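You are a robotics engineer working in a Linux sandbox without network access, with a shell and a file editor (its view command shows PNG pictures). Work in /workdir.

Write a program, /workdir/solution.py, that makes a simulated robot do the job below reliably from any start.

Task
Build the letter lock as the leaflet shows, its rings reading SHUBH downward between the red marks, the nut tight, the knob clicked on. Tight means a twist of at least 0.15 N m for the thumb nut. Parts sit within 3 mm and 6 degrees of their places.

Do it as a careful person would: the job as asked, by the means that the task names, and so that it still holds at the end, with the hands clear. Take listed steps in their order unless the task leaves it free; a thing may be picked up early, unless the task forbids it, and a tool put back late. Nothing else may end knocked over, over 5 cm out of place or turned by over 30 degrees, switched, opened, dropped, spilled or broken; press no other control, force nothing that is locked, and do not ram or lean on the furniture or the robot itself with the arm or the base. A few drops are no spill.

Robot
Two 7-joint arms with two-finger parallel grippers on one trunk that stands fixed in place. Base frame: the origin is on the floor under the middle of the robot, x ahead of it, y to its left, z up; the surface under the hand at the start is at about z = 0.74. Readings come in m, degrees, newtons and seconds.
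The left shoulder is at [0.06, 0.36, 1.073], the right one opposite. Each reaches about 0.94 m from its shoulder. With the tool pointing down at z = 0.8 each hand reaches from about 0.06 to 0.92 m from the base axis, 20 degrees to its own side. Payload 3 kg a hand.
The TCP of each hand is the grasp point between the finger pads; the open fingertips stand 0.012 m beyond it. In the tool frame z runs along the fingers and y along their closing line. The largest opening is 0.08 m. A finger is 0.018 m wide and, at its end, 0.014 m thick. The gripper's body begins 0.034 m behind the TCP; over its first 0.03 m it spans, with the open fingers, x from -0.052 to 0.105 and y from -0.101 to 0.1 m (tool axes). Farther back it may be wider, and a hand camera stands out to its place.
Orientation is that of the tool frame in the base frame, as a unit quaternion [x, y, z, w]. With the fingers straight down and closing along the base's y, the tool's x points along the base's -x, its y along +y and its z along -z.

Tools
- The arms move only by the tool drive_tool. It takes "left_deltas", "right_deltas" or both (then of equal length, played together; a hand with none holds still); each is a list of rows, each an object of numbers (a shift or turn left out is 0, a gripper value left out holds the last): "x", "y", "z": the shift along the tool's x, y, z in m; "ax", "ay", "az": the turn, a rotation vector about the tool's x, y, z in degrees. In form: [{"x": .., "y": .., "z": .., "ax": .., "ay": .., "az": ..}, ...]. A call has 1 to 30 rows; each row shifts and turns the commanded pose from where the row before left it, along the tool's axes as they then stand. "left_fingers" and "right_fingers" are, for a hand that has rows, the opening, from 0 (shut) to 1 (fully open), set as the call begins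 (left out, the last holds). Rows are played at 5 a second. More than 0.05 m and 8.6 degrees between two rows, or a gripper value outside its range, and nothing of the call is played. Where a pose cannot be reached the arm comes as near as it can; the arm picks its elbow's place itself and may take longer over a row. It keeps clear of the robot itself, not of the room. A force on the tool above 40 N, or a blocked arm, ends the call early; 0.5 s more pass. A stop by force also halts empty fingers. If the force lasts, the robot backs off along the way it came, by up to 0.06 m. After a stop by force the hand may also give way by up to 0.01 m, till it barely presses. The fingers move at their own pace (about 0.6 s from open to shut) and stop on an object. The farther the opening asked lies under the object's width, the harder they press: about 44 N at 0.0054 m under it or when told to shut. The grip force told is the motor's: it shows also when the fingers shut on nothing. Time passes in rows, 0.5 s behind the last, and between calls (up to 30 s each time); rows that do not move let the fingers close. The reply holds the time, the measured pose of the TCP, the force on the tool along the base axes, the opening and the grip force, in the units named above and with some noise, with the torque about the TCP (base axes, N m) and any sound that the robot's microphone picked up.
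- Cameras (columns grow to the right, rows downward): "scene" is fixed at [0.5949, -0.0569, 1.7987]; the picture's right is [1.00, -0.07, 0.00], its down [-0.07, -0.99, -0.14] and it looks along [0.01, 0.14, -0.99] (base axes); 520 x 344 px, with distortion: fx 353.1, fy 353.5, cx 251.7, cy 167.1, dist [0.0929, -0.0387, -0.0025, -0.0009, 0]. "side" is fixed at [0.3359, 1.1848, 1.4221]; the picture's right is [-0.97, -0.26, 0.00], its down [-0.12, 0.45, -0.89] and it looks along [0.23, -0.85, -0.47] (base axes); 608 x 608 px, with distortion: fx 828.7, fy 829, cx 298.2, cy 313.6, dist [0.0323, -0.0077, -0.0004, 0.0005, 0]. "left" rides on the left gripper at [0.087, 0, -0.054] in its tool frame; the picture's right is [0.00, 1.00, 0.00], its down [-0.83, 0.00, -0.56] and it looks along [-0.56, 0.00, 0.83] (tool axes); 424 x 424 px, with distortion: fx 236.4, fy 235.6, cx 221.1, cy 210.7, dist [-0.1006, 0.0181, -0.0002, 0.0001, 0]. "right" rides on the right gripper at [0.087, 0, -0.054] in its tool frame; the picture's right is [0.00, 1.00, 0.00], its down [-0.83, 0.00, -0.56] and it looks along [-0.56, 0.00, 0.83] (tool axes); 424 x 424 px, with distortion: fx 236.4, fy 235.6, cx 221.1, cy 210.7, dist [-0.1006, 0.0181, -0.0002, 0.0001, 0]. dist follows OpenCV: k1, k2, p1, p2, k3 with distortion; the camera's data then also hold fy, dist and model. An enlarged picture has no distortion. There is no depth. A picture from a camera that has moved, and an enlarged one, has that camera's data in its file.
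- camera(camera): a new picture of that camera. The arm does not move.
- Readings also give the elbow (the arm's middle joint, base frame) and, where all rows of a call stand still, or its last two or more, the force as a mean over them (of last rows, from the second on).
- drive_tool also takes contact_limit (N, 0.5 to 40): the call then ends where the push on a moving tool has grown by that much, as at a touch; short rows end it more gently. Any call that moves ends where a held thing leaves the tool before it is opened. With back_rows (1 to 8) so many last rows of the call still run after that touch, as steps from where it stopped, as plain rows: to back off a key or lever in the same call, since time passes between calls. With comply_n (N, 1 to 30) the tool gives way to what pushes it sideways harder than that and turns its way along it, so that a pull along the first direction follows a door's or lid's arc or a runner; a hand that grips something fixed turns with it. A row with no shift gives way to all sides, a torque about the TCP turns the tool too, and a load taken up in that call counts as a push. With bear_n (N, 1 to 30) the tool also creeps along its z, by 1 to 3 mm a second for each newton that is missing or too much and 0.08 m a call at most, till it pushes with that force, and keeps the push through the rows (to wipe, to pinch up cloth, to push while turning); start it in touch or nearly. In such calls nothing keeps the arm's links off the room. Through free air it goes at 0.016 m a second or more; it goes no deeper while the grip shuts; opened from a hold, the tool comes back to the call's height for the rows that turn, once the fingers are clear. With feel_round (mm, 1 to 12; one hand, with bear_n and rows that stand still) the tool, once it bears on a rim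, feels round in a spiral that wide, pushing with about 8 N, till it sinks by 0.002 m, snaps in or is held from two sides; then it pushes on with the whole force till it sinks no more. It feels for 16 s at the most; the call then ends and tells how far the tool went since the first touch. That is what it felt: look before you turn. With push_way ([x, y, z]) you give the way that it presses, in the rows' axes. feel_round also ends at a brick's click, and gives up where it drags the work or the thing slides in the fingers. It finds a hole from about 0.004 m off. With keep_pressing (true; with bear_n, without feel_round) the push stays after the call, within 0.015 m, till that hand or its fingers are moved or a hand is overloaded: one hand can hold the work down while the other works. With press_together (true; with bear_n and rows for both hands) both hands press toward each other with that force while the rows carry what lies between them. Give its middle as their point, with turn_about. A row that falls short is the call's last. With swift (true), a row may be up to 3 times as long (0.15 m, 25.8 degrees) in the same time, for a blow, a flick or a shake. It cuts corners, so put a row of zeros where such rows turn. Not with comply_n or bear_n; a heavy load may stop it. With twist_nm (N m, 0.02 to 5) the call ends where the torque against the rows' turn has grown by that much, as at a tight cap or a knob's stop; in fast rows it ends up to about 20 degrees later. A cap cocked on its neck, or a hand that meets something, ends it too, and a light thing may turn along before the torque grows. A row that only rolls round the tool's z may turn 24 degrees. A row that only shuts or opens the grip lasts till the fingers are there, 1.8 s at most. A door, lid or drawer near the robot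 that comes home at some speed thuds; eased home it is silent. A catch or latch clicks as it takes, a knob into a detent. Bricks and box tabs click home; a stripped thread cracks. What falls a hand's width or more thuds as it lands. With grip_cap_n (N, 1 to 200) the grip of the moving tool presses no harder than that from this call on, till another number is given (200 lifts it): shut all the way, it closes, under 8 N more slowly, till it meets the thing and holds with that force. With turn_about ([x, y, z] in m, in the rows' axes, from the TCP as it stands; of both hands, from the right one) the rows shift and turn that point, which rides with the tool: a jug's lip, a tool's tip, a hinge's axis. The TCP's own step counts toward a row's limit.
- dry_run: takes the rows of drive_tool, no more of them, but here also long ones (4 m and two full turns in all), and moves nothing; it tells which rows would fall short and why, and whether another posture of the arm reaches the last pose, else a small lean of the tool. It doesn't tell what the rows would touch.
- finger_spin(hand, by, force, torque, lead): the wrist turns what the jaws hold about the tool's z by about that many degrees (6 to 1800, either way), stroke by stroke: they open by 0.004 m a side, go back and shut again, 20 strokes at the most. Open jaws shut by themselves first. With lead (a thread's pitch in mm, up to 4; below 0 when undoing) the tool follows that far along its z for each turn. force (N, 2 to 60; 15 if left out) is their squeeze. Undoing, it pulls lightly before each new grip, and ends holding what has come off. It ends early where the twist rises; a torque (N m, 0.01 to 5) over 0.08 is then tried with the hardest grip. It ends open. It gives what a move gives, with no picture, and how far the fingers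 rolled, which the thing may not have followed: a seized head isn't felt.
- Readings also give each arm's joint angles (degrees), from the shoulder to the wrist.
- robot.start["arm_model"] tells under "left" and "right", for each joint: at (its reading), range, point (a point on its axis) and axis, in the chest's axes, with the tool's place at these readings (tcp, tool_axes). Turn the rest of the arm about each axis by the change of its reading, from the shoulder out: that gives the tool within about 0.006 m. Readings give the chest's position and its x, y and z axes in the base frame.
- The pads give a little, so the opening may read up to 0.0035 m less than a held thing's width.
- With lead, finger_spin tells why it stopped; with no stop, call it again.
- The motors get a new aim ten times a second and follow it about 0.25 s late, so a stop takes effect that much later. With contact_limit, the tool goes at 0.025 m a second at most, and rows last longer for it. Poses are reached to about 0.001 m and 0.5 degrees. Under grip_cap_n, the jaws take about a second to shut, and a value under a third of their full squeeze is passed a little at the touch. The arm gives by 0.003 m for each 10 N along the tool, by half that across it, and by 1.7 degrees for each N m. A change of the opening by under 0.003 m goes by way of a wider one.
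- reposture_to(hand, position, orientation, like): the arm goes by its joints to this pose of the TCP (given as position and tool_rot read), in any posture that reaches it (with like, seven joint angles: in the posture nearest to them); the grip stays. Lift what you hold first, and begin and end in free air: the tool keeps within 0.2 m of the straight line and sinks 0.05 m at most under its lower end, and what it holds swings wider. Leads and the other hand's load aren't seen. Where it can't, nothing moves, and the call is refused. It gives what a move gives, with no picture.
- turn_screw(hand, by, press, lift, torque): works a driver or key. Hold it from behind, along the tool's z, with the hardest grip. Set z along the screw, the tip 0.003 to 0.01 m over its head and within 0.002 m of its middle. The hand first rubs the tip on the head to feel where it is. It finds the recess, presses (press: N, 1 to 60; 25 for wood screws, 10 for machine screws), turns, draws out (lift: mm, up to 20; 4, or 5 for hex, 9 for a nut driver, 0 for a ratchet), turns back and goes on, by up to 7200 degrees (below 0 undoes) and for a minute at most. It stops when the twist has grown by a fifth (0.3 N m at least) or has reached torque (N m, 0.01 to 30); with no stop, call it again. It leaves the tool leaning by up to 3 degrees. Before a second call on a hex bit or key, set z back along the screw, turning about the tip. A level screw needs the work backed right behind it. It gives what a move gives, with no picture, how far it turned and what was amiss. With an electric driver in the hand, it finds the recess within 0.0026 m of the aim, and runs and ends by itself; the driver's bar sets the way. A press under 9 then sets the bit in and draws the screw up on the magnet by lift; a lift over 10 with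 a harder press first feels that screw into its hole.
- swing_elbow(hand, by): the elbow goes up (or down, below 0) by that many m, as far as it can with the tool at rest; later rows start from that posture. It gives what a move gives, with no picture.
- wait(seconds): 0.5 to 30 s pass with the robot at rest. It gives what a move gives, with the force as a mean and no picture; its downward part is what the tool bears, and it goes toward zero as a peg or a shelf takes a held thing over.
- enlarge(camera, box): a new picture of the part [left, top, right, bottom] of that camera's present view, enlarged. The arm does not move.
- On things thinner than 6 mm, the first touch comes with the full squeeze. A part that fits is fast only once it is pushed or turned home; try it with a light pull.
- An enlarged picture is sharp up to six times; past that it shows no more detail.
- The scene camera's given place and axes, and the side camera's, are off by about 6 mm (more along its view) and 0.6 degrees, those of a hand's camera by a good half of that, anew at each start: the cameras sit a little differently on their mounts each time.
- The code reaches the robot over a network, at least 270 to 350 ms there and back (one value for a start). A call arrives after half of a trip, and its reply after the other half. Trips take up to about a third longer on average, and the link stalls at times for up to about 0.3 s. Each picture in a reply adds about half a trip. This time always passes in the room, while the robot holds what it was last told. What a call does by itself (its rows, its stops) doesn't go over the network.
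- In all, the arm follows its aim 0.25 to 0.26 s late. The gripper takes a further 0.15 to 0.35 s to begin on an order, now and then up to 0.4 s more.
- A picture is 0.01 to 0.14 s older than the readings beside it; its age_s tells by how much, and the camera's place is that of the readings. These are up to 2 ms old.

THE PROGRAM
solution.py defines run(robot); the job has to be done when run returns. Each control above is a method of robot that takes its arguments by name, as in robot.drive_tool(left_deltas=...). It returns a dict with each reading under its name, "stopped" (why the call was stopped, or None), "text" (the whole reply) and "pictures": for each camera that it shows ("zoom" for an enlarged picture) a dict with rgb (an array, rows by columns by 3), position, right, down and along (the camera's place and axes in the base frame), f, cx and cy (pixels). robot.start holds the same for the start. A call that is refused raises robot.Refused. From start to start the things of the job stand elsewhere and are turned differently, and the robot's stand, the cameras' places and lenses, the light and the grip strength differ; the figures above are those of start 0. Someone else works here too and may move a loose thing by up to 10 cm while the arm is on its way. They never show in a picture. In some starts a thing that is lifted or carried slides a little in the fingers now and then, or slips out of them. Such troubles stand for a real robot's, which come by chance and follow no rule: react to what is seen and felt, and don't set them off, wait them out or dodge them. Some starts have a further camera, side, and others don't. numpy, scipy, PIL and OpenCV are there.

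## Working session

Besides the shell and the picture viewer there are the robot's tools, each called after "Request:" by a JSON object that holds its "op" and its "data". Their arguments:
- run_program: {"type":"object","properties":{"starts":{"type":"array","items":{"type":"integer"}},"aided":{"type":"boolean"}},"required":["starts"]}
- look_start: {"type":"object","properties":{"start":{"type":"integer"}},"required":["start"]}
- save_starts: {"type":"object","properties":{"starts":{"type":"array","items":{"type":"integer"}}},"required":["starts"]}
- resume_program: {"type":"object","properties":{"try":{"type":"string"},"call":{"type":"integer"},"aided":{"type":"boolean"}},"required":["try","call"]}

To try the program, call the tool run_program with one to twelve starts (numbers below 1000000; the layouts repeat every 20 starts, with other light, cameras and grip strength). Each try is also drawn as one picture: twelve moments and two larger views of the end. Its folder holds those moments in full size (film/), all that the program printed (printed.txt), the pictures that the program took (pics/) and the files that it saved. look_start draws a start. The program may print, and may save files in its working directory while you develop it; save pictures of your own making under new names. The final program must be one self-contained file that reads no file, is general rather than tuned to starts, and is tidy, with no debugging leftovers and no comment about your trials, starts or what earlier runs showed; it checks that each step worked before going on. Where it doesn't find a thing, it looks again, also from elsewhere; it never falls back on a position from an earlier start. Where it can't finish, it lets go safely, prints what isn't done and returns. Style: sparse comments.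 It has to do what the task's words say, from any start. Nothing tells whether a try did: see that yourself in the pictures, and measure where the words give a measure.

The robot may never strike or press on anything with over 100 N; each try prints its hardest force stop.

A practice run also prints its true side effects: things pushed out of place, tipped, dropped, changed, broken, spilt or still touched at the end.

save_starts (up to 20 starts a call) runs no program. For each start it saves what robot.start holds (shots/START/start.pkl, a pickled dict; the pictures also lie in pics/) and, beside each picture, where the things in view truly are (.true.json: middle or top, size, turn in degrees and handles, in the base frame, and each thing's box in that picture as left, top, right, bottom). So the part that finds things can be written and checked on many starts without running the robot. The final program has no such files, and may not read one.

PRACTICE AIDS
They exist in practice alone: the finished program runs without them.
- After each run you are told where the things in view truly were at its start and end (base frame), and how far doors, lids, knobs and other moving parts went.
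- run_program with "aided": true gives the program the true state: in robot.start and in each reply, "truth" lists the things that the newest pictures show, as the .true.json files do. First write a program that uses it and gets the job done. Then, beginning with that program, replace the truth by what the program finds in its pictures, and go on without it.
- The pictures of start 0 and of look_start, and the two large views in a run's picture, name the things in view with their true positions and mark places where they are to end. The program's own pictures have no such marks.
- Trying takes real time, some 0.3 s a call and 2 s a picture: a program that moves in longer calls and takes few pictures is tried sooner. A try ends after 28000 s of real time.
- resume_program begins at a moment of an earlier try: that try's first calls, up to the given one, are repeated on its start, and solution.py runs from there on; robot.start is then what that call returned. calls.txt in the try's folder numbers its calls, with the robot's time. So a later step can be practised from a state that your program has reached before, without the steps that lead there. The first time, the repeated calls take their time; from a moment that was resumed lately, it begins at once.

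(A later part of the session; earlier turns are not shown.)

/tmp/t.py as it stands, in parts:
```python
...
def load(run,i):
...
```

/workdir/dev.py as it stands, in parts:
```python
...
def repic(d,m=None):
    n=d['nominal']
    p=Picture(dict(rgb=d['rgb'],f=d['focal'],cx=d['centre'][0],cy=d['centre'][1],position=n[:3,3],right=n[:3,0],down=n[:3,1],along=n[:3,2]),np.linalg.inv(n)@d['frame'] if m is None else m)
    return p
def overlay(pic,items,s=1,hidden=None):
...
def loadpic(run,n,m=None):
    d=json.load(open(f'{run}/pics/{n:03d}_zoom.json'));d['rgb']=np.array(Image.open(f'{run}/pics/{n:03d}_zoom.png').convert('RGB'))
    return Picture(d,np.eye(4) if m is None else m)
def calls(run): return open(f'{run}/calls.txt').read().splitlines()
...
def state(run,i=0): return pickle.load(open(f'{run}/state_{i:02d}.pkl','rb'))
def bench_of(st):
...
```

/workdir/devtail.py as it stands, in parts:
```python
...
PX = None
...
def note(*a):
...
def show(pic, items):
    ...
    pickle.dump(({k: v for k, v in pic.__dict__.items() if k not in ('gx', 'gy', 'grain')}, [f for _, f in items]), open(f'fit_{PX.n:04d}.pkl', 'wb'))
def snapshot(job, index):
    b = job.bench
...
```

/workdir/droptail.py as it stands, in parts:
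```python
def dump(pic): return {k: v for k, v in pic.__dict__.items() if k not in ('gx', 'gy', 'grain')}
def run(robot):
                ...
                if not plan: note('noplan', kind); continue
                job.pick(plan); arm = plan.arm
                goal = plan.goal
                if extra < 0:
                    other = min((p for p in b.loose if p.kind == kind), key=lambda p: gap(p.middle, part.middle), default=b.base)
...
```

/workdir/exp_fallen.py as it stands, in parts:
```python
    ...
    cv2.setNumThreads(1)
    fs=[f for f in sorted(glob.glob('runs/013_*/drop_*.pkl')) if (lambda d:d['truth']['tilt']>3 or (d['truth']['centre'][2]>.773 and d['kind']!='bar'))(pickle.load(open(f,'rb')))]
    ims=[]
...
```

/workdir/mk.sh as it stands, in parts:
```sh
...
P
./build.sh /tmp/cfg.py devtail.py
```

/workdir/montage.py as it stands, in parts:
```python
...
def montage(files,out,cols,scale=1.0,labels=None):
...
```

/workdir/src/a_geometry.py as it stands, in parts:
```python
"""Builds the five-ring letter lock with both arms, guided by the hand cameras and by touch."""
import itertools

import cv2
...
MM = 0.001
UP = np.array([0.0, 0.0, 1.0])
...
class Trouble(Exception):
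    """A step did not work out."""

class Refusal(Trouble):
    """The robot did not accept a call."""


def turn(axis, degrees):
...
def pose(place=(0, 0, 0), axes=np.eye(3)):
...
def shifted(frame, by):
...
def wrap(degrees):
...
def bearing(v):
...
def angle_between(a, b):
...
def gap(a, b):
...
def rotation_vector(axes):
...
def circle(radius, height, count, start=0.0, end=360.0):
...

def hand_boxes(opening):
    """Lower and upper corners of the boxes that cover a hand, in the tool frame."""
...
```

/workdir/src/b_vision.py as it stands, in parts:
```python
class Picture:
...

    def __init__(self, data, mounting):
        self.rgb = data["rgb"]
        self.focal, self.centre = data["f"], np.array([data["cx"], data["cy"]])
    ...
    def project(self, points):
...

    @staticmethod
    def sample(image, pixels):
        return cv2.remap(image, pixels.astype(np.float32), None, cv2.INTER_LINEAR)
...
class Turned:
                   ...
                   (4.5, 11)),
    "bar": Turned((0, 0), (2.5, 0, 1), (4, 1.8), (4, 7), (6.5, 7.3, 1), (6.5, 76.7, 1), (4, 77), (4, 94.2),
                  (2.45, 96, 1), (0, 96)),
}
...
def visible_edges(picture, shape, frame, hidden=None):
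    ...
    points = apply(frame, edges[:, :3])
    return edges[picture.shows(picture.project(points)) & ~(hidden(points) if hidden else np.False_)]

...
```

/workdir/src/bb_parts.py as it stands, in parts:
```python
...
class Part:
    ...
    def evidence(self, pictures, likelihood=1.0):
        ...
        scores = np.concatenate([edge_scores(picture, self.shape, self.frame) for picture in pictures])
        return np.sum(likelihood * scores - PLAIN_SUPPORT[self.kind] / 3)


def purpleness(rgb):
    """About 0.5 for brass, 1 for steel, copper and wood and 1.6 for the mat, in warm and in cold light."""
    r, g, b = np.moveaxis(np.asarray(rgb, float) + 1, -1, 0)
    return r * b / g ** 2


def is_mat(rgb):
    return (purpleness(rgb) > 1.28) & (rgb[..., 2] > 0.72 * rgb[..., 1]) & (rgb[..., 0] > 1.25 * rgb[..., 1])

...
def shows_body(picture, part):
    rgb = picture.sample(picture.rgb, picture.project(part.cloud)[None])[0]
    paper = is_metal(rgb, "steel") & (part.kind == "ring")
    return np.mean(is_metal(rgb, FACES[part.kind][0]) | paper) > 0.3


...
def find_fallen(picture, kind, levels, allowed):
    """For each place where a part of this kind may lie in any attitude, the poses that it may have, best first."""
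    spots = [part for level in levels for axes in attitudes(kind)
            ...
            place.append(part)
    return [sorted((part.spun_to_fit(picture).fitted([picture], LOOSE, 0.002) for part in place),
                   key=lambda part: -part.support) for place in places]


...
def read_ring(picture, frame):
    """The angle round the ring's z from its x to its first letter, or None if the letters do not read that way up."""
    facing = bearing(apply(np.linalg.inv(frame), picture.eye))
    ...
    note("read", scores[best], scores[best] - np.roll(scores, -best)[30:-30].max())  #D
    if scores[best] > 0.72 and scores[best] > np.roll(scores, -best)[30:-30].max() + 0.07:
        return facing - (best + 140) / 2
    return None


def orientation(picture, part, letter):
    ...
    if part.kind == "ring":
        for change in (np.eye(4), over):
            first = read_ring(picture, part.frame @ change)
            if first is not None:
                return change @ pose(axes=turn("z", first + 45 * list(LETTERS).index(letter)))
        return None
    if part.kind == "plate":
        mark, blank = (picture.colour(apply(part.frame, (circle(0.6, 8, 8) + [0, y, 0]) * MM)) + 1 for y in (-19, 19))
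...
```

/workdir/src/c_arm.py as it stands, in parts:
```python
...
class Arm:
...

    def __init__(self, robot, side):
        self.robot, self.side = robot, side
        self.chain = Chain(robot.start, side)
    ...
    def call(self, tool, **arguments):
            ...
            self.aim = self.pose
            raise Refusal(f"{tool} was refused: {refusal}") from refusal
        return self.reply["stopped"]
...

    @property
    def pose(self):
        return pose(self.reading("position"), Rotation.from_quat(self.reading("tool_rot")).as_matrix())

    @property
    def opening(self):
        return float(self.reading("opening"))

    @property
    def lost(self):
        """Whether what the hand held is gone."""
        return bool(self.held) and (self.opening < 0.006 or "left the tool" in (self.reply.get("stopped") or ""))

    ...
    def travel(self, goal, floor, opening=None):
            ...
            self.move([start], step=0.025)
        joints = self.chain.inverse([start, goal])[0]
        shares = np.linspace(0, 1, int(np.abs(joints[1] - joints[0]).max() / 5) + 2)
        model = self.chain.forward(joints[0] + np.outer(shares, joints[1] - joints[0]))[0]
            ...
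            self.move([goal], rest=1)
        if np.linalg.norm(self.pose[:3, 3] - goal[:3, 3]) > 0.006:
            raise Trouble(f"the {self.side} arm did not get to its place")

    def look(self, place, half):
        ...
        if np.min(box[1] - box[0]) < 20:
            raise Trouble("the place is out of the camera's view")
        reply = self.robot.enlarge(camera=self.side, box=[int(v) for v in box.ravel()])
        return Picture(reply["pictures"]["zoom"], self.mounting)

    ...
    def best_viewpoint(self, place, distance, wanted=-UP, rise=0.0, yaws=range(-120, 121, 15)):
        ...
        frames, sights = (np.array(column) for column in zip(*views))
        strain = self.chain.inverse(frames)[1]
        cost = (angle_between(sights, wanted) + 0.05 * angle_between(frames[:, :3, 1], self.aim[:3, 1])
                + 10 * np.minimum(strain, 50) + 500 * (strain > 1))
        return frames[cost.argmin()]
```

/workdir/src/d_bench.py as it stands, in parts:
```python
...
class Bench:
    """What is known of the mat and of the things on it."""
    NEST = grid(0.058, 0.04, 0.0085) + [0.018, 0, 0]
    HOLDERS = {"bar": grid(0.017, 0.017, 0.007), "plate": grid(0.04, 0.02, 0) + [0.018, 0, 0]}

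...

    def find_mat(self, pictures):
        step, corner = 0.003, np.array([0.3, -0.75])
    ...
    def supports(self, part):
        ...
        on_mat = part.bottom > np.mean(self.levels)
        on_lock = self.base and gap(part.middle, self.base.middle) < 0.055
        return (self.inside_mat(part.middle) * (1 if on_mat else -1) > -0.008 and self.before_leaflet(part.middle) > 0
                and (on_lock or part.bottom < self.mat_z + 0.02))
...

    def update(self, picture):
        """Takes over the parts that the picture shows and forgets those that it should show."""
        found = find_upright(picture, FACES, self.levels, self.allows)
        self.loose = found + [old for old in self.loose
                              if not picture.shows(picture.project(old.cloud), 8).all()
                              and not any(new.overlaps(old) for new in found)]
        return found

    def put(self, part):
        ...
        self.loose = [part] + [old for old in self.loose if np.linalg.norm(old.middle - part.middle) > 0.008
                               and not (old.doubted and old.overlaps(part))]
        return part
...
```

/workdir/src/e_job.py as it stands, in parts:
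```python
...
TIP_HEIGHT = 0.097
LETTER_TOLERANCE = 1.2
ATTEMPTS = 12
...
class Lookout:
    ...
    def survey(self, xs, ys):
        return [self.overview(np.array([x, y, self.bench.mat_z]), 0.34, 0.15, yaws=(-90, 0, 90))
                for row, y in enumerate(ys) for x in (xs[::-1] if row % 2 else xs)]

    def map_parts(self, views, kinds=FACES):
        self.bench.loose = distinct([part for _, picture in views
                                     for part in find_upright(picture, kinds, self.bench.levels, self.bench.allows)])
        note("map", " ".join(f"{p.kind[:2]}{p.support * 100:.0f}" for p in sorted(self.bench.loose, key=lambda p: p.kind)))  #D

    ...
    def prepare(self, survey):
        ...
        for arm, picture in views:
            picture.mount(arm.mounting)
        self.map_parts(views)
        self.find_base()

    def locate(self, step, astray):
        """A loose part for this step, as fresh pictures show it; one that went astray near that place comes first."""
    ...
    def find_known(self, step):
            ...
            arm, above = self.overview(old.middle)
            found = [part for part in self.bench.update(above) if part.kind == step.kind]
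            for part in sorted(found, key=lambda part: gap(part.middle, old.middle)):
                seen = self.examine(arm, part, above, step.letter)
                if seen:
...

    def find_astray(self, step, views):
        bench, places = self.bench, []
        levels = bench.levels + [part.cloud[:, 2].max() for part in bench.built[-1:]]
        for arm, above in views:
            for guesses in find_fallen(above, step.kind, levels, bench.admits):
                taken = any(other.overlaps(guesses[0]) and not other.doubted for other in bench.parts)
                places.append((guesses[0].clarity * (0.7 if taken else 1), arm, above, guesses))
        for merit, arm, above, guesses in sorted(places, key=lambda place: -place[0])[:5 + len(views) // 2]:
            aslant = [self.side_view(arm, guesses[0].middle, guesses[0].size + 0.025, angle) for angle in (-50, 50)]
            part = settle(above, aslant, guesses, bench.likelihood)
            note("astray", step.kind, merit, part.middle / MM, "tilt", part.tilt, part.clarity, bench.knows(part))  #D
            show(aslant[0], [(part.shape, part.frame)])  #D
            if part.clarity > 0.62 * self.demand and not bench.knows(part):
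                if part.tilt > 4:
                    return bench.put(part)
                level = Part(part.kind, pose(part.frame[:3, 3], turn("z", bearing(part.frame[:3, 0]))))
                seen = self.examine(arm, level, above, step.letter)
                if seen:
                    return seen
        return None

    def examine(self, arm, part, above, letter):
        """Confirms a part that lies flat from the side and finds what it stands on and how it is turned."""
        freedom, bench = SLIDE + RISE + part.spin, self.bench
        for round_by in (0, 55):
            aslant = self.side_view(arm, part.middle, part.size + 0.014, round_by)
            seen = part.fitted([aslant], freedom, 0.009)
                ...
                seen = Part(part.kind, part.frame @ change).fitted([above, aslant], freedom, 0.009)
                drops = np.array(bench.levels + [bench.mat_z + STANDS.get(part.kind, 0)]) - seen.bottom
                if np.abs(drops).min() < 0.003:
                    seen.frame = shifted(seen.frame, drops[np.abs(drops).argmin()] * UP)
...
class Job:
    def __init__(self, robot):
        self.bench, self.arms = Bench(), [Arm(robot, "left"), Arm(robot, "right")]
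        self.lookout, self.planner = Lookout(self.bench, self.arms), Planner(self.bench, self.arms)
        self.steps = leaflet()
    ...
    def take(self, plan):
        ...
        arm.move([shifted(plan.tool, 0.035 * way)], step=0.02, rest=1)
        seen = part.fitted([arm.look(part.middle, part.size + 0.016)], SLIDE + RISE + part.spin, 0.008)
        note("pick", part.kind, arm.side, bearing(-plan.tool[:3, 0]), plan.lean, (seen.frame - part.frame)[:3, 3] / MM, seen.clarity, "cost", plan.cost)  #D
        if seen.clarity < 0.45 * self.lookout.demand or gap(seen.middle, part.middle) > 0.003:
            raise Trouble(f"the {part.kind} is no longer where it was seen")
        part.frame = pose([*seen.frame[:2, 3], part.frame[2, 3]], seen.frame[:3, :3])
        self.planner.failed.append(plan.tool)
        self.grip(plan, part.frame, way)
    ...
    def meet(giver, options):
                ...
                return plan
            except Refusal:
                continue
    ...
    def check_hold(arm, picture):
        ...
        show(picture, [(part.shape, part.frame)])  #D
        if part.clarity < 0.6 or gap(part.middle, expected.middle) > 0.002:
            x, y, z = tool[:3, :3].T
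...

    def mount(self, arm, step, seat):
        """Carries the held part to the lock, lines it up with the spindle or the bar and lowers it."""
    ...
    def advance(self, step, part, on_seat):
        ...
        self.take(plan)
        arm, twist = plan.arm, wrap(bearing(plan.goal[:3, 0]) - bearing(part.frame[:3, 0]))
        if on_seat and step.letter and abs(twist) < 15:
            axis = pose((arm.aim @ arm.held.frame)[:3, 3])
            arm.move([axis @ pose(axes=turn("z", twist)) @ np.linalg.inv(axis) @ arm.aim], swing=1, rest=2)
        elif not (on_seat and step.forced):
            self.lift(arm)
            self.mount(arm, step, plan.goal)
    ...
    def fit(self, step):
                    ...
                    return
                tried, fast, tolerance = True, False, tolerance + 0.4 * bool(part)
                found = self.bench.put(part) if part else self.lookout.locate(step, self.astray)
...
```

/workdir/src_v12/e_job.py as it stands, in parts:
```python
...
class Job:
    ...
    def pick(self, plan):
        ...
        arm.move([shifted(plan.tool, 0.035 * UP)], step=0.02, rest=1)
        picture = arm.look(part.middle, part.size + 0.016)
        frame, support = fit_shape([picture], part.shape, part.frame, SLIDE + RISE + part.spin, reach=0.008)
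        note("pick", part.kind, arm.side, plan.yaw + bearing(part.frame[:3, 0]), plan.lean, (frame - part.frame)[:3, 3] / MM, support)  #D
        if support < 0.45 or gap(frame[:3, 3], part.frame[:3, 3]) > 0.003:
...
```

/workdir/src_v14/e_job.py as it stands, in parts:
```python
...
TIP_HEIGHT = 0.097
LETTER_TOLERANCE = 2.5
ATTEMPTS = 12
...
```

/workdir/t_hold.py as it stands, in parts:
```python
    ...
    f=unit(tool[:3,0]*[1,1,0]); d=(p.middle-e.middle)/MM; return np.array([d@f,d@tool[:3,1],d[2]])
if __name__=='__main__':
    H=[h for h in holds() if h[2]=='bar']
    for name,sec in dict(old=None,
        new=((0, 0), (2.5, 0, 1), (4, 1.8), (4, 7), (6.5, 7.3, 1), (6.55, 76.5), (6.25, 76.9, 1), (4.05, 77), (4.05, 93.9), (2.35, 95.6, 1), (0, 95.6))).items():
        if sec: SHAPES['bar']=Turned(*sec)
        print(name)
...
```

```bash
cd /workdir && rm -rf src_v15 && cp -r src src_v15 && python3 - <<'E'
import re
def sub(f,a,b,n=1):
    s=open('src/'+f).read(); assert s.count(a)>=1,(f,a); assert n!=1 or s.count(a)==1,(f,a,s.count(a)); open('src/'+f,'w').write(s.replace(a,b))

# geometry
sub('a_geometry.py','''def hand_boxes(opening):''','''def spiral(count):
    """Points spread evenly outward from the origin, about 1.8 apart."""
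    index = np.arange(count)
    return np.sqrt(index)[:, None] * np.c_[np.cos(2.4 * index), np.sin(2.4 * index), 0 * index]


def screened(points, eye, columns):
    """Which points the eye cannot see for upright columns, given as rows of x, y, top and radius."""
    way, to_axis = (eye - points)[:, None], columns[:, :2] - points[:, None, :2]
    square = np.sum(way[..., :2] ** 2, axis=2) + 1e-9
    nearest = np.sum(to_axis * way[..., :2], axis=2) / square
    inside = (columns[:, 3] ** 2 - np.sum(to_axis ** 2, axis=2)) / square + nearest ** 2
    entry = nearest - np.sqrt(np.maximum(inside, 0))
    return ((inside > 0) & (entry > 0) & (points[:, 2:] + entry * way[..., 2] < columns[:, 2])).any(axis=1)


def hand_boxes(opening):''')

# vision
sub('b_vision.py','''    def __init__(self, data, mounting):
        self.rgb = data["rgb"]''','''    def __init__(self, data, mounting, columns):
        self.rgb, self.columns = data["rgb"], columns''')
sub('b_vision.py','''    @staticmethod
    def sample(image''','''    def hides(self, points):
        return screened(points, self.eye, self.columns)

    @staticmethod
    def sample(image''')
sub('b_vision.py','''    return edges[picture.shows(picture.project(points)) & ~(hidden(points) if hidden else np.False_)]''',
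'''    covered = picture.hides(points) | (hidden(points) if hidden else False)
    return edges[picture.shows(picture.project(points)) & ~covered]''')
sub('b_vision.py','''(6.5, 7.3, 1), (6.5, 76.7, 1), (4, 77), (4, 94.2),
                  (2.45, 96, 1), (0, 96)),''','''(6.5, 7.3, 1), (6.55, 76.5), (6.25, 76.9, 1), (4.05, 77),
                  (4.05, 93.9), (2.35, 95.6, 1), (0, 95.6)),''')

# parts
sub('bb_parts.py','''        return np.sum(likelihood * scores - PLAIN_SUPPORT[self.kind] / 3)
''','''        return np.sum(likelihood * scores - PLAIN_SUPPORT[self.kind] / 3)

    def all_round_clarity(self, picture):
        """The clarity of the edges in the direction in which it is least; seams and grain have only one."""
        edges = visible_edges(picture, self.shape, self.frame)
        if len(edges) < 12:
            return 0.0
        weights = np.exp(2 * doubled(picture.trace(self.frame, edges)[1]) @ circle(1, 0, 8)[:, :2].T)
        supports = edge_scores(picture, self.shape, self.frame) @ weights / weights.sum(axis=0)
        return supports.min() / PLAIN_SUPPORT[self.kind]
''')
sub('bb_parts.py','''    """The angle round the ring's z from its x to its first letter, or None if the letters do not read that way up."""''',
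'''    """How well the letters read (up to 1), and the angle round the ring's z from its x to the first of them."""''')
sub('bb_parts.py','''    if scores[best] > 0.72 and scores[best] > np.roll(scores, -best)[30:-30].max() + 0.07:
        return facing - (best + 140) / 2
    return None
''','''    unique = scores[best] > np.roll(scores, -best)[30:-30].max() + 0.07
    return scores[best] * unique, facing - (best + 140) / 2
''')
sub('bb_parts.py','''        for change in (np.eye(4), over):
            first = read_ring(picture, part.frame @ change)
            if first is not None:
                return change @ pose(axes=turn("z", first + 45 * list(LETTERS).index(letter)))
        return None
''','''        score, first, change = max(((*read_ring(picture, part.frame @ change), change) for change in (np.eye(4), over)),
                                   key=lambda reading: reading[0])
        return change @ pose(axes=turn("z", first + 45 * list(LETTERS).index(letter))) if score > 0.62 else None
''')

# arm
sub('c_arm.py','''    def __init__(self, robot, side):
        self.robot, self.side = robot, side''','''    def __init__(self, robot, side, bench):
        self.robot, self.side, self.bench = robot, side, bench''')
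sub('c_arm.py','''        joints = self.chain.inverse([start, goal])[0]
''','''        joints = self.reading("joint angles"), self.chain.inverse([goal])[0][0]
''')
sub('c_arm.py','''        if np.linalg.norm(self.pose[:3, 3] - goal[:3, 3]) > 0.006:
            raise Trouble(f"the {self.side} arm did not get to its place")
''','''        if self.off(goal) > 0.008:
            self.move([shifted(self.aim, 0.1 * UP)])
            self.swing(shifted(goal, 0.1 * UP))
            self.move([goal], rest=1)
        if self.off(goal) > 0.008:
            raise Trouble(f"the {self.side} arm did not get to its place")
''')
sub('c_arm.py','''Picture(reply["pictures"]["zoom"], self.mounting)''','''Picture(reply["pictures"]["zoom"], self.mounting, self.bench.columns)''')
sub('c_arm.py','''        strain = self.chain.inverse(frames)[1]
        cost = (angle_between(sights, wanted) + 0.05 * angle_between(frames[:, :3, 1], self.aim[:3, 1])
                + 10 * np.minimum(strain, 50) + 500 * (strain > 1))''','''        strain, columns = self.chain.inverse(frames)[1], self.bench.columns
        hidden = np.array([screened(place + circle(0.015, 0, 8), place - distance * sight, columns).mean()
                           for sight in sights])
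        cost = (angle_between(sights, wanted) + 0.05 * angle_between(frames[:, :3, 1], self.aim[:3, 1])
                + 10 * np.minimum(strain, 50) + 500 * (strain > 1) + 80 * hidden)''')
E
OMP_NUM_THREADS=1 python3 t_false.py | cut -c1-120
```

```text
0 start0 478 spacer tilt 73 [ 625. -509.  731.] clar 0.49 | 0.44 0.10 0.82 0.08 False
1 start0 490 spacer tilt 93 [491. -13. 751.] clar 0.47 | 0.18 0.03 0.68 0.01 False
2 start0 500 spacer tilt 83 [590.  80. 798.] clar 0.49 | 0.57 0.55 0.85 0.00 False
3 start3 584 nut tilt 180 [ 737. -232.  761.] clar 0.84 | 0.78 0.70 0.76 0.13 False
4 start3 601 nut tilt 180 [ 737. -232.  761.] clar 0.88 | 0.84 0.77 0.73 0.13 False
5 start3 619 nut tilt 180 [ 737. -232.  761.] clar 0.90 | 0.82 0.76 0.73 0.13 False
6 start3 637 nut tilt 179 [ 737. -232.  761.] clar 0.91 | 0.84 0.78 0.71 0.15 False
7 start3 655 nut tilt 179 [ 737. -232.  761.] clar 0.90 | 0.85 0.78 0.75 0.12 False
8 start3 673 nut tilt 180 [ 737. -232.  761.] clar 0.81 | 0.79 0.71 0.75 0.12 False
9 start3 691 nut tilt 180 [ 737. -232.  761.] clar 0.90 | 0.86 0.80 0.74 0.12 False
10 start3 709 nut tilt 180 [ 737. -232.  761.] clar 0.89 | 0.79 0.73 0.70 0.15 False
11 start3 728 nut tilt 180 [ 737. -232.  761.] clar 0.85 | 0.79 0.75 0.74 0.14 False
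12 start3 747 nut tilt 180 [ 737. -232.  761.] clar 0.87 | 0.84 0.77 0.73 0.16 False
13 start3 779 nut tilt 180 [ 739. -232.  761.] clar 0.80 | 0.84 0.77 0.70 0.15 False
14 start13 91 hub tilt 177 [645.  43. 778.] clar 0.79 | 0.85 0.78 0.77 0.77 False
15 start13 117 hub tilt 179 [639. 240. 764.] clar 0.72 | 0.70 0.59 0.87 0.87 False
16 start13 681 bar tilt 97 [ 490. -389.  753.] clar 0.57 | 0.47 0.09 0.01 0.01 False
17 start13 685 bar tilt 88 [661.  25. 767.] clar 0.48 | 0.26 0.21 0.11 0.11 False
18 start13 694 bar tilt 92 [851. 418. 747.] clar 0.53 | 0.49 0.16 0.71 0.71 False
19 start13 703 bar tilt 89 [ 808. -126.  765.] clar 0.95 | 1.17 0.91 0.84 0.84 False
20 start13 799 bar tilt 92 [661.  12. 771.] clar 0.50 | 0.57 0.35 0.00 0.00 False
21 start13 805 bar tilt 71 [656.  18. 789.] clar 0.51 | 0.09 0.01 0.02 0.02 False
22 start13 816 bar tilt 100 [486. 388. 761.] clar 0.62 | 0.80 0.19 0.07 0.07 False
23 start13 832 bar tilt 85 [850. 399. 748.] clar 0.54 | 0.56 0.36 0.85 0.85 False
24 start13 842 bar tilt 105 [ 486. -390.  762.] clar 0.56 | 0.50 0.06 0.00 0.00 False
25 start15 748 ring tilt 91 [ 323. -556.  761.] clar 0.71 | 0.20 0.05 0.03 0.04 False
26 start15 847 ring tilt 91 [ 326. -557.  760.] clar 0.48 | 0.18 0.05 0.01 0.05 False
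27 start15 902 ring tilt 93 [ 306. -557.  765.] clar 0.50 | 0.20 0.08 0.01 0.00 False
28 start15 1029 ring tilt 91 [ 397. -557.  808.] clar 0.51 | 0.01 0.00 0.00 0.00 False
29 start15 1050 ring tilt 91 [ 311. -557.  766.] clar 0.73 | 0.16 0.03 0.01 0.01 False
30 start15 1079 ring tilt 91 [ 330. -557.  781.] clar 0.47 | 0.04 0.02 0.00 0.00 False
31 start15 1103 ring tilt 91 [ 306. -557.  783.] clar 0.48 | 0.11 0.05 0.01 0.00 False
32 start15 1114 ring tilt 90 [ 327. -557.  773.] clar 0.62 | 0.08 0.04 0.01 0.00 False
33 start15 1130 ring tilt 90 [ 323. -557.  773.] clar 0.63 | 0.07 0.03 0.01 0.00 False
34 start15 1149 ring tilt 91 [ 322. -557.  785.] clar 0.58 | 0.12 0.04 0.00 0.00 False
35 start15 1161 ring tilt 83 [ 185. -501.  782.] clar 0.48 | 0.20 0.06 0.00 0.93 False
36 start16 531 bar tilt 93 [591.  73. 778.] clar 0.99 | 1.08 0.58 0.68 0.68 False
37 start21 657 ring tilt 67 [943. 175. 782.] clar 0.48 | 0.16 0.11 0.08 0.91 False
38 start21 667 ring tilt 98 [957. 266. 766.] clar 0.48 | 0.18 0.14 0.06 0.94 False
39 start21 763 ring tilt 65 [698. 384. 787.] clar 0.68 | 0.84 0.17 0.00 0.03 False
40 start23 237 ring tilt 18 [ 580. -239.  770.] clar 0.88 | 0.91 0.84 0.68 0.30 False
41 start23 613 bar tilt 96 [620. -55. 770.] clar 0.51 | 0.57 0.29 0.02 0.02 False
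42 start23 621 bar tilt 90 [597.  -3. 774.] clar 0.47 | 0.40 0.08 0.00 0.00 False
43 start23 629 bar tilt 88 [597.  21. 773.] clar 0.46 | 0.29 0.07 0.01 0.01 False
44 start23 680 bar tilt 90 [633. -54. 772.] clar 0.60 | 0.73 0.40 0.01 0.01 False
45 start23 688 bar tilt 91 [597.  -3. 773.] clar 0.45 | 0.41 0.12 0.00 0.00 False
46 start23 692 bar tilt 87 [639. -54. 772.] clar 0.55 | 0.67 0.30 0.04 0.04 False
47 start23 714 bar tilt 91 [617. -54. 772.] clar 0.46 | 0.60 0.21 0.03 0.03 False
48 start23 722 bar tilt 95 [597.   1. 773.] clar 0.48 | 0.26 0.10 0.01 0.01 False
49 start23 730 bar tilt 90 [598.   7. 774.] clar 0.50 | 0.45 0.19 0.00 0.00 False
50 start23 749 bar tilt 88 [619. -54. 771.] clar 0.45 | 0.57 0.12 0.07 0.07 False
51 start23 753 bar tilt 91 [632. -55. 773.] clar 0.68 | 0.85 0.36 0.07 0.07 False
52 start23 763 bar tilt 86 [660.   1. 772.] clar 0.48 | 0.13 0.10 0.10 0.10 False
53 start23 799 bar tilt 91 [625. -55. 769.] clar 0.56 | 0.56 0.08 0.07 0.07 False
54 start23 811 bar tilt 90 [597.   1. 773.] clar 0.54 | 0.44 0.16 0.00 0.00 False
55 start23 816 bar tilt 87 [597.  21. 773.] clar 0.45 | 0.23 0.11 0.01 0.01 False
56 start23 834 bar tilt 90 [633. -54. 772.] clar 0.61 | 0.77 0.41 0.01 0.01 False
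57 start23 842 bar tilt 90 [597. -18. 774.] clar 0.50 | 0.48 0.22 0.00 0.00 False
58 start23 868 bar tilt 90 [633. -54. 772.] clar 0.59 | 0.75 0.43 0.01 0.01 False
59 start23 872 bar tilt 94 [597. -14. 771.] clar 0.46 | 0.36 0.21 0.00 0.00 False
60 start23 903 bar tilt 90 [632. -54. 772.] clar 0.61 | 0.75 0.40 0.03 0.03 False
61 start23 915 bar tilt 93 [646. -55. 771.] clar 0.49 | 0.58 0.10 0.02 0.02 False
62 start23 937 bar tilt 95 [638. -55. 770.] clar 0.50 | 0.63 0.13 0.06 0.06 False
63 start23 953 bar tilt 90 [598.   7. 774.] clar 0.52 | 0.50 0.32 0.00 0.00 False
64 start31 607 nut tilt 10 [636. -32. 861.] clar 0.51 | 0.38 0.25 0.91 0.07 False
65 start31 686 nut tilt 71 [842.  27. 777.] clar 0.47 | 0.35 0.20 0.58 0.78 False
66 start31 708 nut tilt 86 [837. 328. 760.] clar 0.55 | 0.39 0.17 0.44 0.93 False
67 start32 444 ring tilt 3 [742. -96. 777.] clar 0.75 | 0.73 0.53 0.81 0.18 False
68 start32 456 ring tilt 2 [729. -38. 816.] clar 0.64 | 0.48 0.40 0.43 0.55 True
69 start32 539 ring tilt 68 [917. 184. 776.] clar 0.47 | 0.22 0.05 0.03 0.76 False
70 start32 588 ring tilt 2 [742. -96. 777.] clar 0.79 | 0.77 0.57 0.81 0.16 False
71 start32 596 ring tilt 8 [729. -38. 815.] clar 0.47 | 0.31 0.29 0.45 0.58 True
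72 start32 604 ring tilt 100 [697. -47. 783.] clar 0.46 | 0.22 0.12 0.33 0.14 False
73 start34 453 spacer tilt 0 [667. -26. 776.] clar 0.64 | 0.51 0.46 0.41 0.13 False
74 start34 537 spacer tilt 64 [855. 339. 773.] clar 0.57 | 0.78 0.14 1.00 0.00 False
75 start34 551 spacer tilt 102 [856. 363. 763.] clar 0.45 | 0.27 0.05 0.82 0.03 False
76 start37 331 ring tilt 25 [629.  16. 810.] clar 0.72 | 0.85 0.62 0.78 0.35 False
```

```bash
cd /workdir && python3 - <<'E'
def sub(f,a,b):
    s=open('src/'+f).read(); assert s.count(a)==1,(f,a,s.count(a)); open('src/'+f,'w').write(s.replace(a,b))

sub('bb_parts.py','''    paper = is_metal(rgb, "steel") & (part.kind == "ring")
    return np.mean(is_metal(rgb, FACES[part.kind][0]) | paper) > 0.3
''','''    return np.mean(is_metal(rgb, FACES[part.kind][0])) > (0.15 if part.kind == "ring" else 0.3)
''')
sub('bb_parts.py','''    return [sorted((part.spun_to_fit(picture).fitted([picture], LOOSE, 0.002) for part in place),
                   key=lambda part: -part.support) for place in places]
''','''    return [[part.spun_to_fit(picture).fitted([picture], LOOSE, 0.002) for part in place] for place in places]
''')
sub('bb_parts.py','''the poses that it may have, best first."""''','''the poses that it may have."""''')

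# bench
sub('d_bench.py','''    NEST = grid(0.058, 0.04, 0.0085) + [0.018, 0, 0]
''','''    NEST = grid(0.058, 0.04, Plate.height) + [0.018, 0, 0]
''')
sub('d_bench.py','''    def find_mat(self''','''    @property
    def columns(self):
        """The lock as it stands, for telling what it hides."""
        return np.array([(*part.frame[:2, 3], part.frame[2, 3] + part.shape.height, part.shape.radius)
                         for part in self.built if part.kind != "hub"]).reshape(-1, 4)

    def levels_near(self, distance):
        """The heights at which a part may rest this far from the lock."""
        tops = [part.frame[2, 3] + part.shape.height for part in [self.base] + self.built[-1:]]
        return self.levels + (tops if distance < 0.09 else [])

    def find_mat(self''')
sub('d_bench.py','''        on_lock = self.base and gap(part.middle, self.base.middle) < 0.055
''','''        on_lock = self.base and gap(part.middle, self.base.middle) < 0.075
''')
sub('d_bench.py','''    def update(self, picture):
        """Takes over the parts that the picture shows and forgets those that it should show."""
        found = find_upright(picture, FACES, self.levels, self.allows)
        self.loose = found + [old for old in self.loose
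                              if not picture.shows(picture.project(old.cloud), 8).all()
                              and not any(new.overlaps(old) for new in found)]
        return found
''','''    def update(self, pictures, kinds=FACES):
        """Takes over the parts that the pictures show and forgets those that they show to be gone."""
        found = distinct([part for view in pictures for part in find_upright(view, kinds, self.levels, self.allows)])

        def gone(old):
            views = [view for view in pictures if view.shows(view.project(old.cloud), 8).all()]
            successors = [new.kind for new in found if new.overlaps(old)]
            if old.kind == "bar" and not old.doubted:  # It mirrors the mat and is easily missed.
                return "bar" in successors
            return successors or views and (old.doubted or not any(shows_face(view, old) for view in views))

        self.loose = found + [old for old in self.loose if not gone(old)]
''')
sub('d_bench.py','''                               and not (old.doubted and old.overlaps(part))]''','''                               and not (old.doubted and old.overlaps(part) or old.kind == part.kind == "bar")]''')

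# lookout
sub('e_job.py','''LETTER_TOLERANCE = 1.2''','''LETTER_TOLERANCE = 2.5''')
sub('e_job.py','''        return [self.overview(np.array([x, y, self.bench.mat_z]), 0.34, 0.15, yaws=(-90, 0, 90))
                for row, y in enumerate(ys) for x in (xs[::-1] if row % 2 else xs)]

    def map_parts(self, views, kinds=FACES):
        self.bench.loose = distinct([part for _, picture in views
                                     for part in find_upright(picture, kinds, self.bench.levels, self.bench.allows)])
''','''        views = []
        for row, y in enumerate(ys):
            for x in xs[::-1] if row % 2 else xs:
                with contextlib.suppress(OutOfReach):
                    views.append(self.overview(np.array([x, y, self.bench.mat_z]), 0.34, 0.15, yaws=(-90, 0, 90)))
        return views

    def map_parts(self, views, kinds=FACES):
        self.bench.update([picture for _, picture in views], kinds)
''')
sub('a_geometry.py','''import itertools
''','''import contextlib
import itertools
''')
sub('a_geometry.py','''class Refusal(Trouble):
    """The robot did not accept a call."""''','''class OutOfReach(Trouble):
    """The robot did not accept a call, or could not get to a place."""''')
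sub('c_arm.py','raise Refusal(','raise OutOfReach(')
sub('c_arm.py','''            raise Trouble(f"the {self.side} arm did not get to its place")''','''            raise OutOfReach(f"the {self.side} arm did not get to its place")''')
sub('c_arm.py','''            raise Trouble("the place is out of the camera's view")''','''            raise OutOfReach("the place is out of the camera's view")''')
sub('e_job.py','except Refusal:','except OutOfReach:')
sub('e_job.py','''            picture.mount(arm.mounting)
        self.map_parts(views)
        self.find_base()
''','''            picture.mount(arm.mounting)
        self.bench.loose.clear()
        self.map_parts(views)
        self.find_base()
''')
sub('e_job.py','''                self.map_parts(views)
                part = self.find_known(step)
        part = part or self.find_astray(step, views)
''','''                self.map_parts(views)
                part = self.find_known(step) or self.find_astray(step, views + [self.overview(self.bench.base.middle)])
''')
sub('e_job.py','''            found = [part for part in self.bench.update(above) if part.kind == step.kind]
            for part in sorted(found, key=lambda part: gap(part.middle, old.middle)):
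''','''            self.bench.update([above])
            found = [part for part in self.bench.loose
                     if part.kind == step.kind and part.tilt < 3 and above.shows(above.project(part.middle))]
            for part in sorted(found, key=lambda part: gap(part.middle, old.middle)):
''')
s=open('src/e_job.py').read()
a=s.index('    def find_astray(self'); b=s.index('    def examine(self')
s=s[:a]+'''    def find_astray(self, step, views):
        bench, places = self.bench, []
        for arm, above in views:
            levels = bench.levels_near(0 if above.shows(above.project(bench.base.middle)) else 1)
            for guesses in find_fallen(above, step.kind, levels, bench.admits):
                merit, best = max(((guess.all_round_clarity(above), guess) for guess in guesses), key=lambda m: m[0])
                taken = any(other.overlaps(best) and not other.doubted for other in bench.parts)
                places.append((merit * (0.7 if taken else 1), arm, above, best, guesses))
        for merit, arm, above, best, guesses in sorted(places, key=lambda place: -place[0])[:5 + len(views) // 2]:
            with contextlib.suppress(OutOfReach):
                aslant = [self.side_view(arm, best.middle, best.size + 0.025, angle) for angle in (-50, 50)]
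                part = settle(above, aslant, guesses, bench.likelihood)
                note("astray", step.kind, merit, part.middle / MM, "tilt", part.tilt, np.array([part.all_round_clarity(p) for p in [above, *aslant]]) * 100, [bool(shows_body(p, part)) for p in aslant], part.clarity, bench.knows(part))  #D
                show(aslant[0], [(part.shape, part.frame)])  #D
                keep(step.kind, above, aslant, part)  #D
                if bench.knows(part) or not part.stands_out([above, *aslant], self.demand):
                    continue
                if part.tilt > 4:
                    return bench.put(part)
                level = Part(part.kind, pose(part.frame[:3, 3], turn("z", bearing(part.frame[:3, 0]))))
                seen = self.examine(arm, level, above, step.letter)
                if seen:
                    return seen
        return None

'''+s[b:]
open('src/e_job.py','w').write(s)
sub('bb_parts.py','''        return supports.min() / PLAIN_SUPPORT[self.kind]
''','''        return supports.min() / PLAIN_SUPPORT[self.kind]

    def stands_out(self, pictures, demand):
        return (self.clarity > 0.58 * demand and sum(shows_body(picture, self) for picture in pictures) > 1
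                and np.mean([self.all_round_clarity(picture) for picture in pictures]) > 0.42 * demand)
''')
sub('e_job.py','''                drops = np.array(bench.levels + [bench.mat_z + STANDS.get(part.kind, 0)]) - seen.bottom
''','''                levels = bench.levels_near(gap(seen.middle, bench.base.middle))
                drops = np.array(levels + [bench.mat_z + STANDS.get(part.kind, 0)]) - seen.bottom
''')

# job
sub('e_job.py','''        self.bench, self.arms = Bench(), [Arm(robot, "left"), Arm(robot, "right")]
''','''        self.bench = Bench()
        self.arms = [Arm(robot, side, self.bench) for side in ("left", "right")]
''')
sub('e_job.py','''        seen = part.fitted([arm.look(part.middle, part.size + 0.016)], SLIDE + RISE + part.spin, 0.008)
''','''        picture = arm.look(part.middle, part.size + 0.016)
        seen = part.fitted([picture], SLIDE + RISE + part.spin, 0.008)
''')
sub('e_job.py','''        if seen.clarity < 0.45 * self.lookout.demand or gap(seen.middle, part.middle) > 0.003:
            raise Trouble(f"the {part.kind} is no longer where it was seen")
        part.frame = pose([*seen.frame[:2, 3], part.frame[2, 3]], seen.frame[:3, :3])
''','''        if picture.hides(part.cloud).mean() < 0.4:
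            if seen.clarity < 0.45 * self.lookout.demand or gap(seen.middle, part.middle) > 0.003:
                raise Trouble(f"the {part.kind} is no longer where it was seen")
            part.frame = pose([*seen.frame[:2, 3], part.frame[2, 3]], seen.frame[:3, :3])
''')
s=open('src/e_job.py').read()
a=s.index('        if part.clarity < 0.6 or gap(part.middle, expected.middle) > 0.002:'); b=s.index('    def mount(self, arm, step')
s=s[:a]+'''        across = tool[:3, 1]
        if part.clarity < 0.75 or gap(part.middle, expected.middle) > 0.002:
            freedom = [(2, 0, 0, 0, 0, 0), (0, 2, 0, 0, 0, 0), (0, 0, 2, 0, 0, 0), (0, 0, 0, *(2 * across))]
            slid = max((Part(part.kind, shifted(expected.frame, -drop * UP)).fitted([picture], freedom, 0.003,
                                                                                    behind_hand)
                        for drop in (0.001, 0.004, 0.007, 0.01)), key=lambda trial: trial.clarity)
            note("SLID", (slid.frame - expected.frame)[:3, 3] / MM, rotation_vector(slid.frame[:3, :3] @ expected.frame[:3, :3].T), slid.clarity)  #D
            show(picture, [(part.shape, slid.frame)])  #D
            if slid.clarity > part.clarity + 0.1 and slid.middle[2] < expected.middle[2] - 0.001:
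                part = slid
        if part.clarity < 0.42:
            raise Trouble(f"the {part.kind} has shifted in the fingers")
        # The fingers centre the part, so an offset across them is the camera's error.
        error = ((part.middle - expected.middle) @ across) * across
        picture.mount(np.linalg.inv(picture.nominal) @ shifted(picture.frame, -error))
        arm.held.frame = to_tool @ shifted(part.frame, -error)

    @staticmethod
    def lower(arm, tool, depth):
        """Slides the held part from over the mouth down to its seat, shifting it a little where it catches."""
        arm.steer(tool, [depth + 0.005, depth + 0.002], 0.001, 4)
        slow = np.arange(depth - 0.001, max(depth - 0.014, 0.002), -0.003)
        fast = np.linspace(depth - 0.013, 0.003, int(depth / 0.025) + 2)[1:] if depth > 0.017 else []
        centre, spread = tool, MM
        for aside in (spiral(22) * [1, 0.75, 0]) @ turn("z", bearing(tool[:3, 0])).T:
            aimed, height = shifted(centre, spread * aside), arm.pose[2, 3] - tool[2, 3]
            if (arm.steer(aimed, [h for h in slow if h < height], 0.0005, 4)
                    and arm.steer(aimed, [h for h in fast if h < height], 0.002, 6)):
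                arm.steer(aimed, [-0.008], 0.0004, 2.5)
            height = arm.pose[2, 3] - tool[2, 3]
            note("lower", (arm.pose - tool)[:3, 3] / MM, arm.reading("ft_force"))  #D
            if height < min(0.004, depth / 2):
                return
            if height < depth - 0.005 and centre is tool:
                centre, spread = aimed, 0.4 * MM
            arm.move([shifted(arm.aim, 0.002 * UP)], step=0.001)
        raise Trouble(f"the {arm.held.kind} stopped {height / MM:.0f} mm over its seat")

'''+s[b:]
open('src/e_job.py','w').write(s)
sub('e_job.py','''        arm, twist = plan.arm, wrap(bearing(plan.goal[:3, 0]) - bearing(part.frame[:3, 0]))
        if on_seat and step.letter and abs(twist) < 15:
            axis = pose((arm.aim @ arm.held.frame)[:3, 3])
            arm.move([axis @ pose(axes=turn("z", twist)) @ np.linalg.inv(axis) @ arm.aim], swing=1, rest=2)
        elif not (on_seat and step.forced):
''','''        arm = plan.arm
        if not (on_seat and step.forced):
''')
sub('e_job.py','tolerance + 0.4 * bool(part)','min(tolerance + 0.5 * bool(part), 4.5)')
s=open('devtail.py').read()
s=s.replace("def snapshot(job, index):","""def keep(kind, above, aslant, part):
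    strip = lambda pic: {k: v for k, v in pic.__dict__.items() if k not in ('gx', 'gy', 'grain')}
    pickle.dump(dict(kind=kind, pics=[strip(p) for p in [above, *aslant]], frame=part.frame, truth=PX.last.get('truth')), open(f'astray_{PX.n:04d}.pkl', 'wb'))
def snapshot(job, index):""")
open('devtail.py','w').write(s)
s=open('dev.py').read()
s=s.replace("np.linalg.inv(n)@d['frame'] if m is None else m)","np.linalg.inv(n)@d['frame'] if m is None else m,d.get('columns',np.zeros((0,4))))").replace("return Picture(d,np.eye(4) if m is None else m)","return Picture(d,np.eye(4) if m is None else m,np.zeros((0,4)))")
open('dev.py','w').write(s)
E
./mk.sh 15 && cat > t_fallen.py <<'E'
from dev import *
def one(f):
    d=pickle.load(open(f,'rb')); run=os.path.dirname(f); st=state(run); b=bench_of(st)
    b.holders={}; b.base=Part(*st['base'][0]); b.loose=[Part(k,fr,0.8) for k,fr in d['loose']]
    pics=[repic(p) for p in d['pics']]; t=d['truth']; c=np.array(t['centre']); kind=d['kind']; t0=time.time()
    P=[]; above=pics[0]
    for g in find_fallen(above,kind,b.levels_near(0 if above.shows(above.project(b.base.middle)) else 1),b.admits):
        merit,best=max(((x.all_round_clarity(above),x) for x in g),key=lambda m:m[0])
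        taken=any(o.overlaps(best) and not o.doubted for o in b.parts)
        P.append((merit*(0.7 if taken else 1),g,best))
    P.sort(key=lambda p:-p[0]); t1=time.time()
    near=[i for i,p in enumerate(P) if gap(p[2].middle,c)<0.014]
    if not near: return f,f"{kind} tilt {t['tilt']} MISSED of {len(P)}",overlay(pics[1],[])
    part=settle(pics[0],pics[1:],P[near[0]][1],b.likelihood)
    return f,f"{kind} z {c[2]*1e3:.0f} tilt {t['tilt']} rank {near[0]} merit {P[near[0]][0]:.2f} -> tilt {part.tilt:.0f} err {np.linalg.norm(part.middle-c)/MM:.1f} clar {part.clarity:.2f} round {np.array([part.all_round_clarity(p) for p in pics])} body {sum(shows_body(p,part) for p in pics)} {part.stands_out(pics,1)} t {t1-t0:.0f}",overlay(pics[1],[(part.shape,part.frame)])
if __name__=='__main__':
    from multiprocessing import Pool
    cv2.setNumThreads(1); ims=[]
    for f,txt,im in Pool(2).imap(one,sorted(glob.glob(sys.argv[1] if len(sys.argv)>1 else 'runs/013_*/drop_*.pkl'))):
        print(f[14:16],f[-6:-4],txt,flush=True); ims.append(cv2.resize(im,(200,200),interpolation=cv2.INTER_AREA))
    montage(ims,'v/m.png',8)
E
(OMP_NUM_THREADS=1 timeout 560 python3 t_fallen.py 2>&1 | tail -45)
```

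```text
1763 solution.py
10 00 bar z 765 tilt 90 rank 5 merit 0.25 -> tilt 91 err 0.9 clar 0.91 round [0.41 0.83 0.48] body 3 True t 29
10 01 knob z 771 tilt 0 rank 0 merit 1.07 -> tilt 0 err 0.7 clar 1.02 round [0.62 0.97 1.05] body 3 True t 9
10 02 ring z 763 tilt 0 rank 0 merit 1.28 -> tilt 0 err 1.1 clar 1.14 round [1.19 1.02 1.02] body 3 True t 9
10 03 hub z 764 tilt 0 rank 0 merit 1.00 -> tilt 0 err 1.0 clar 1.03 round [0.92 1.03 0.96] body 3 True t 8
10 04 nut z 772 tilt 120 rank 0 merit 1.03 -> tilt 119 err 0.6 clar 0.84 round [0.7  0.76 0.77] body 3 True t 10
10 05 plate z 762 tilt 0 rank 0 merit 1.27 -> tilt 0 err 0.6 clar 1.01 round [0.89 1.02 0.71] body 3 True t 1
10 06 ring z 780 tilt 90 rank 1 merit 0.73 -> tilt 90 err 0.5 clar 0.68 round [0.3 0.8 0.7] body 3 True t 9
10 07 hub z 764 tilt 0 rank 0 merit 0.99 -> tilt 0 err 1.1 clar 1.05 round [0.84 1.12 1.06] body 3 True t 12
10 08 ring z 763 tilt 180 rank 0 merit 0.81 -> tilt 3 err 0.4 clar 0.94 round [0.66 0.82 0.89] body 3 True t 9
10 09 hub z 769 tilt 120 rank 2 merit 0.55 -> tilt 120 err 0.6 clar 0.72 round [0.3  0.72 0.82] body 3 True t 8
10 10 spacer z 762 tilt 0 rank 0 merit 1.16 -> tilt 0 err 0.3 clar 1.00 round [1.01 0.91 0.82] body 3 True t 6
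10 11 ring z 771 tilt 24 rank 1 merit 0.53 -> tilt 23 err 0.8 clar 0.88 round [0.58 0.95 0.91] body 3 True t 9
11 00 bar z 806 tilt 0 rank 0 merit 0.88 -> tilt 0 err 1.5 clar 0.92 round [0.88 0.83 0.73] body 1 False t 28
11 02 ring z 763 tilt 0 rank 0 merit 0.93 -> tilt 0 err 1.1 clar 1.00 round [0.75 0.98 1.03] body 3 True t 13
11 03 hub z 764 tilt 0 rank 0 merit 0.87 -> tilt 0 err 0.9 clar 1.00 round [0.75 1.12 1.04] body 3 True t 12
11 04 nut z 767 tilt 0 rank 0 merit 1.33 -> tilt 0 err 0.8 clar 1.18 round [1.3  1.   1.01] body 3 True t 7
11 06 ring tilt 90 MISSED of 10
11 07 hub z 764 tilt 180 rank 0 merit 0.88 -> tilt 180 err 1.0 clar 0.82 round [0.65 0.81 0.74] body 3 True t 8
11 08 ring z 768 tilt 166 rank 0 merit 0.77 -> tilt 12 err 0.6 clar 0.82 round [0.67 0.74 0.8 ] body 3 True t 9
11 10 spacer z 762 tilt 0 rank 0 merit 1.00 -> tilt 0 err 0.2 clar 1.04 round [0.98 0.9  1.  ] body 3 True t 6
11 11 ring z 774 tilt 0 rank 0 merit 0.65 -> tilt 1 err 0.4 clar 1.04 round [0.9  0.84 1.06] body 3 True t 9
11 12 hub z 777 tilt 0 rank 3 merit 0.49 -> tilt 0 err 0.4 clar 0.83 round [0.33 0.93 0.96] body 3 True t 8
13 00 bar z 806 tilt 0 rank 0 merit 0.77 -> tilt 0 err 0.3 clar 0.43 round [0.07 0.44 0.47] body 1 False t 28
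13 02 ring z 763 tilt 0 rank 0 merit 0.80 -> tilt 0 err 0.6 clar 0.96 round [0.44 1.08 1.02] body 3 True t 9
13 03 hub z 764 tilt 0 rank 0 merit 0.79 -> tilt 0 err 0.5 clar 0.88 round [0.5  1.01 0.86] body 3 True t 11
13 04 nut z 767 tilt 0 rank 0 merit 1.49 -> tilt 0 err 0.7 clar 1.17 round [1.19 1.03 1.  ] body 3 True t 10
13 05 plate z 762 tilt 0 rank 0 merit 0.90 -> tilt 0 err 0.5 clar 0.82 round [0.82 0.86 0.55] body 3 True t 1
13 06 ring z 763 tilt 0 rank 0 merit 0.99 -> tilt 0 err 1.2 clar 0.92 round [0.86 0.67 0.72] body 3 True t 10
13 07 hub z 764 tilt 0 rank 0 merit 0.83 -> tilt 0 err 0.6 clar 0.88 round [0.74 0.91 0.74] body 3 True t 8
13 08 ring z 763 tilt 0 rank 0 merit 0.91 -> tilt 0 err 1.0 clar 0.99 round [0.86 0.78 0.9 ] body 3 True t 13
13 11 ring z 774 tilt 0 rank 1 merit 0.61 -> tilt 0 err 0.6 clar 0.90 round [0.18 0.92 1.08] body 3 True t 9
14 01 knob z 767 tilt 90 rank 0 merit 0.60 -> tilt 91 err 0.5 clar 0.76 round [0.58 0.65 0.68] body 3 True t 9
14 03 hub z 764 tilt 0 rank 0 merit 0.84 -> tilt 0 err 0.9 clar 0.92 round [0.53 1.06 1.02] body 3 True t 12
14 04 nut z 767 tilt 0 rank 0 merit 1.41 -> tilt 0 err 0.6 clar 1.07 round [0.92 0.9  1.03] body 3 True t 11
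14 05 plate z 767 tilt 14 rank 0 merit 0.80 -> tilt 14 err 0.2 clar 0.75 round [0.54 0.72 0.61] body 3 True t 2
14 06 ring z 763 tilt 0 rank 0 merit 0.99 -> tilt 0 err 1.1 clar 0.92 round [0.55 0.91 0.98] body 3 True t 14
14 07 hub z 764 tilt 0 rank 0 merit 0.88 -> tilt 0 err 0.8 clar 0.90 round [0.56 0.94 1.  ] body 3 True t 9
14 08 ring z 763 tilt 180 rank 0 merit 1.23 -> tilt 1 err 0.3 clar 0.88 round [0.92 0.72 0.69] body 3 True t 14
```

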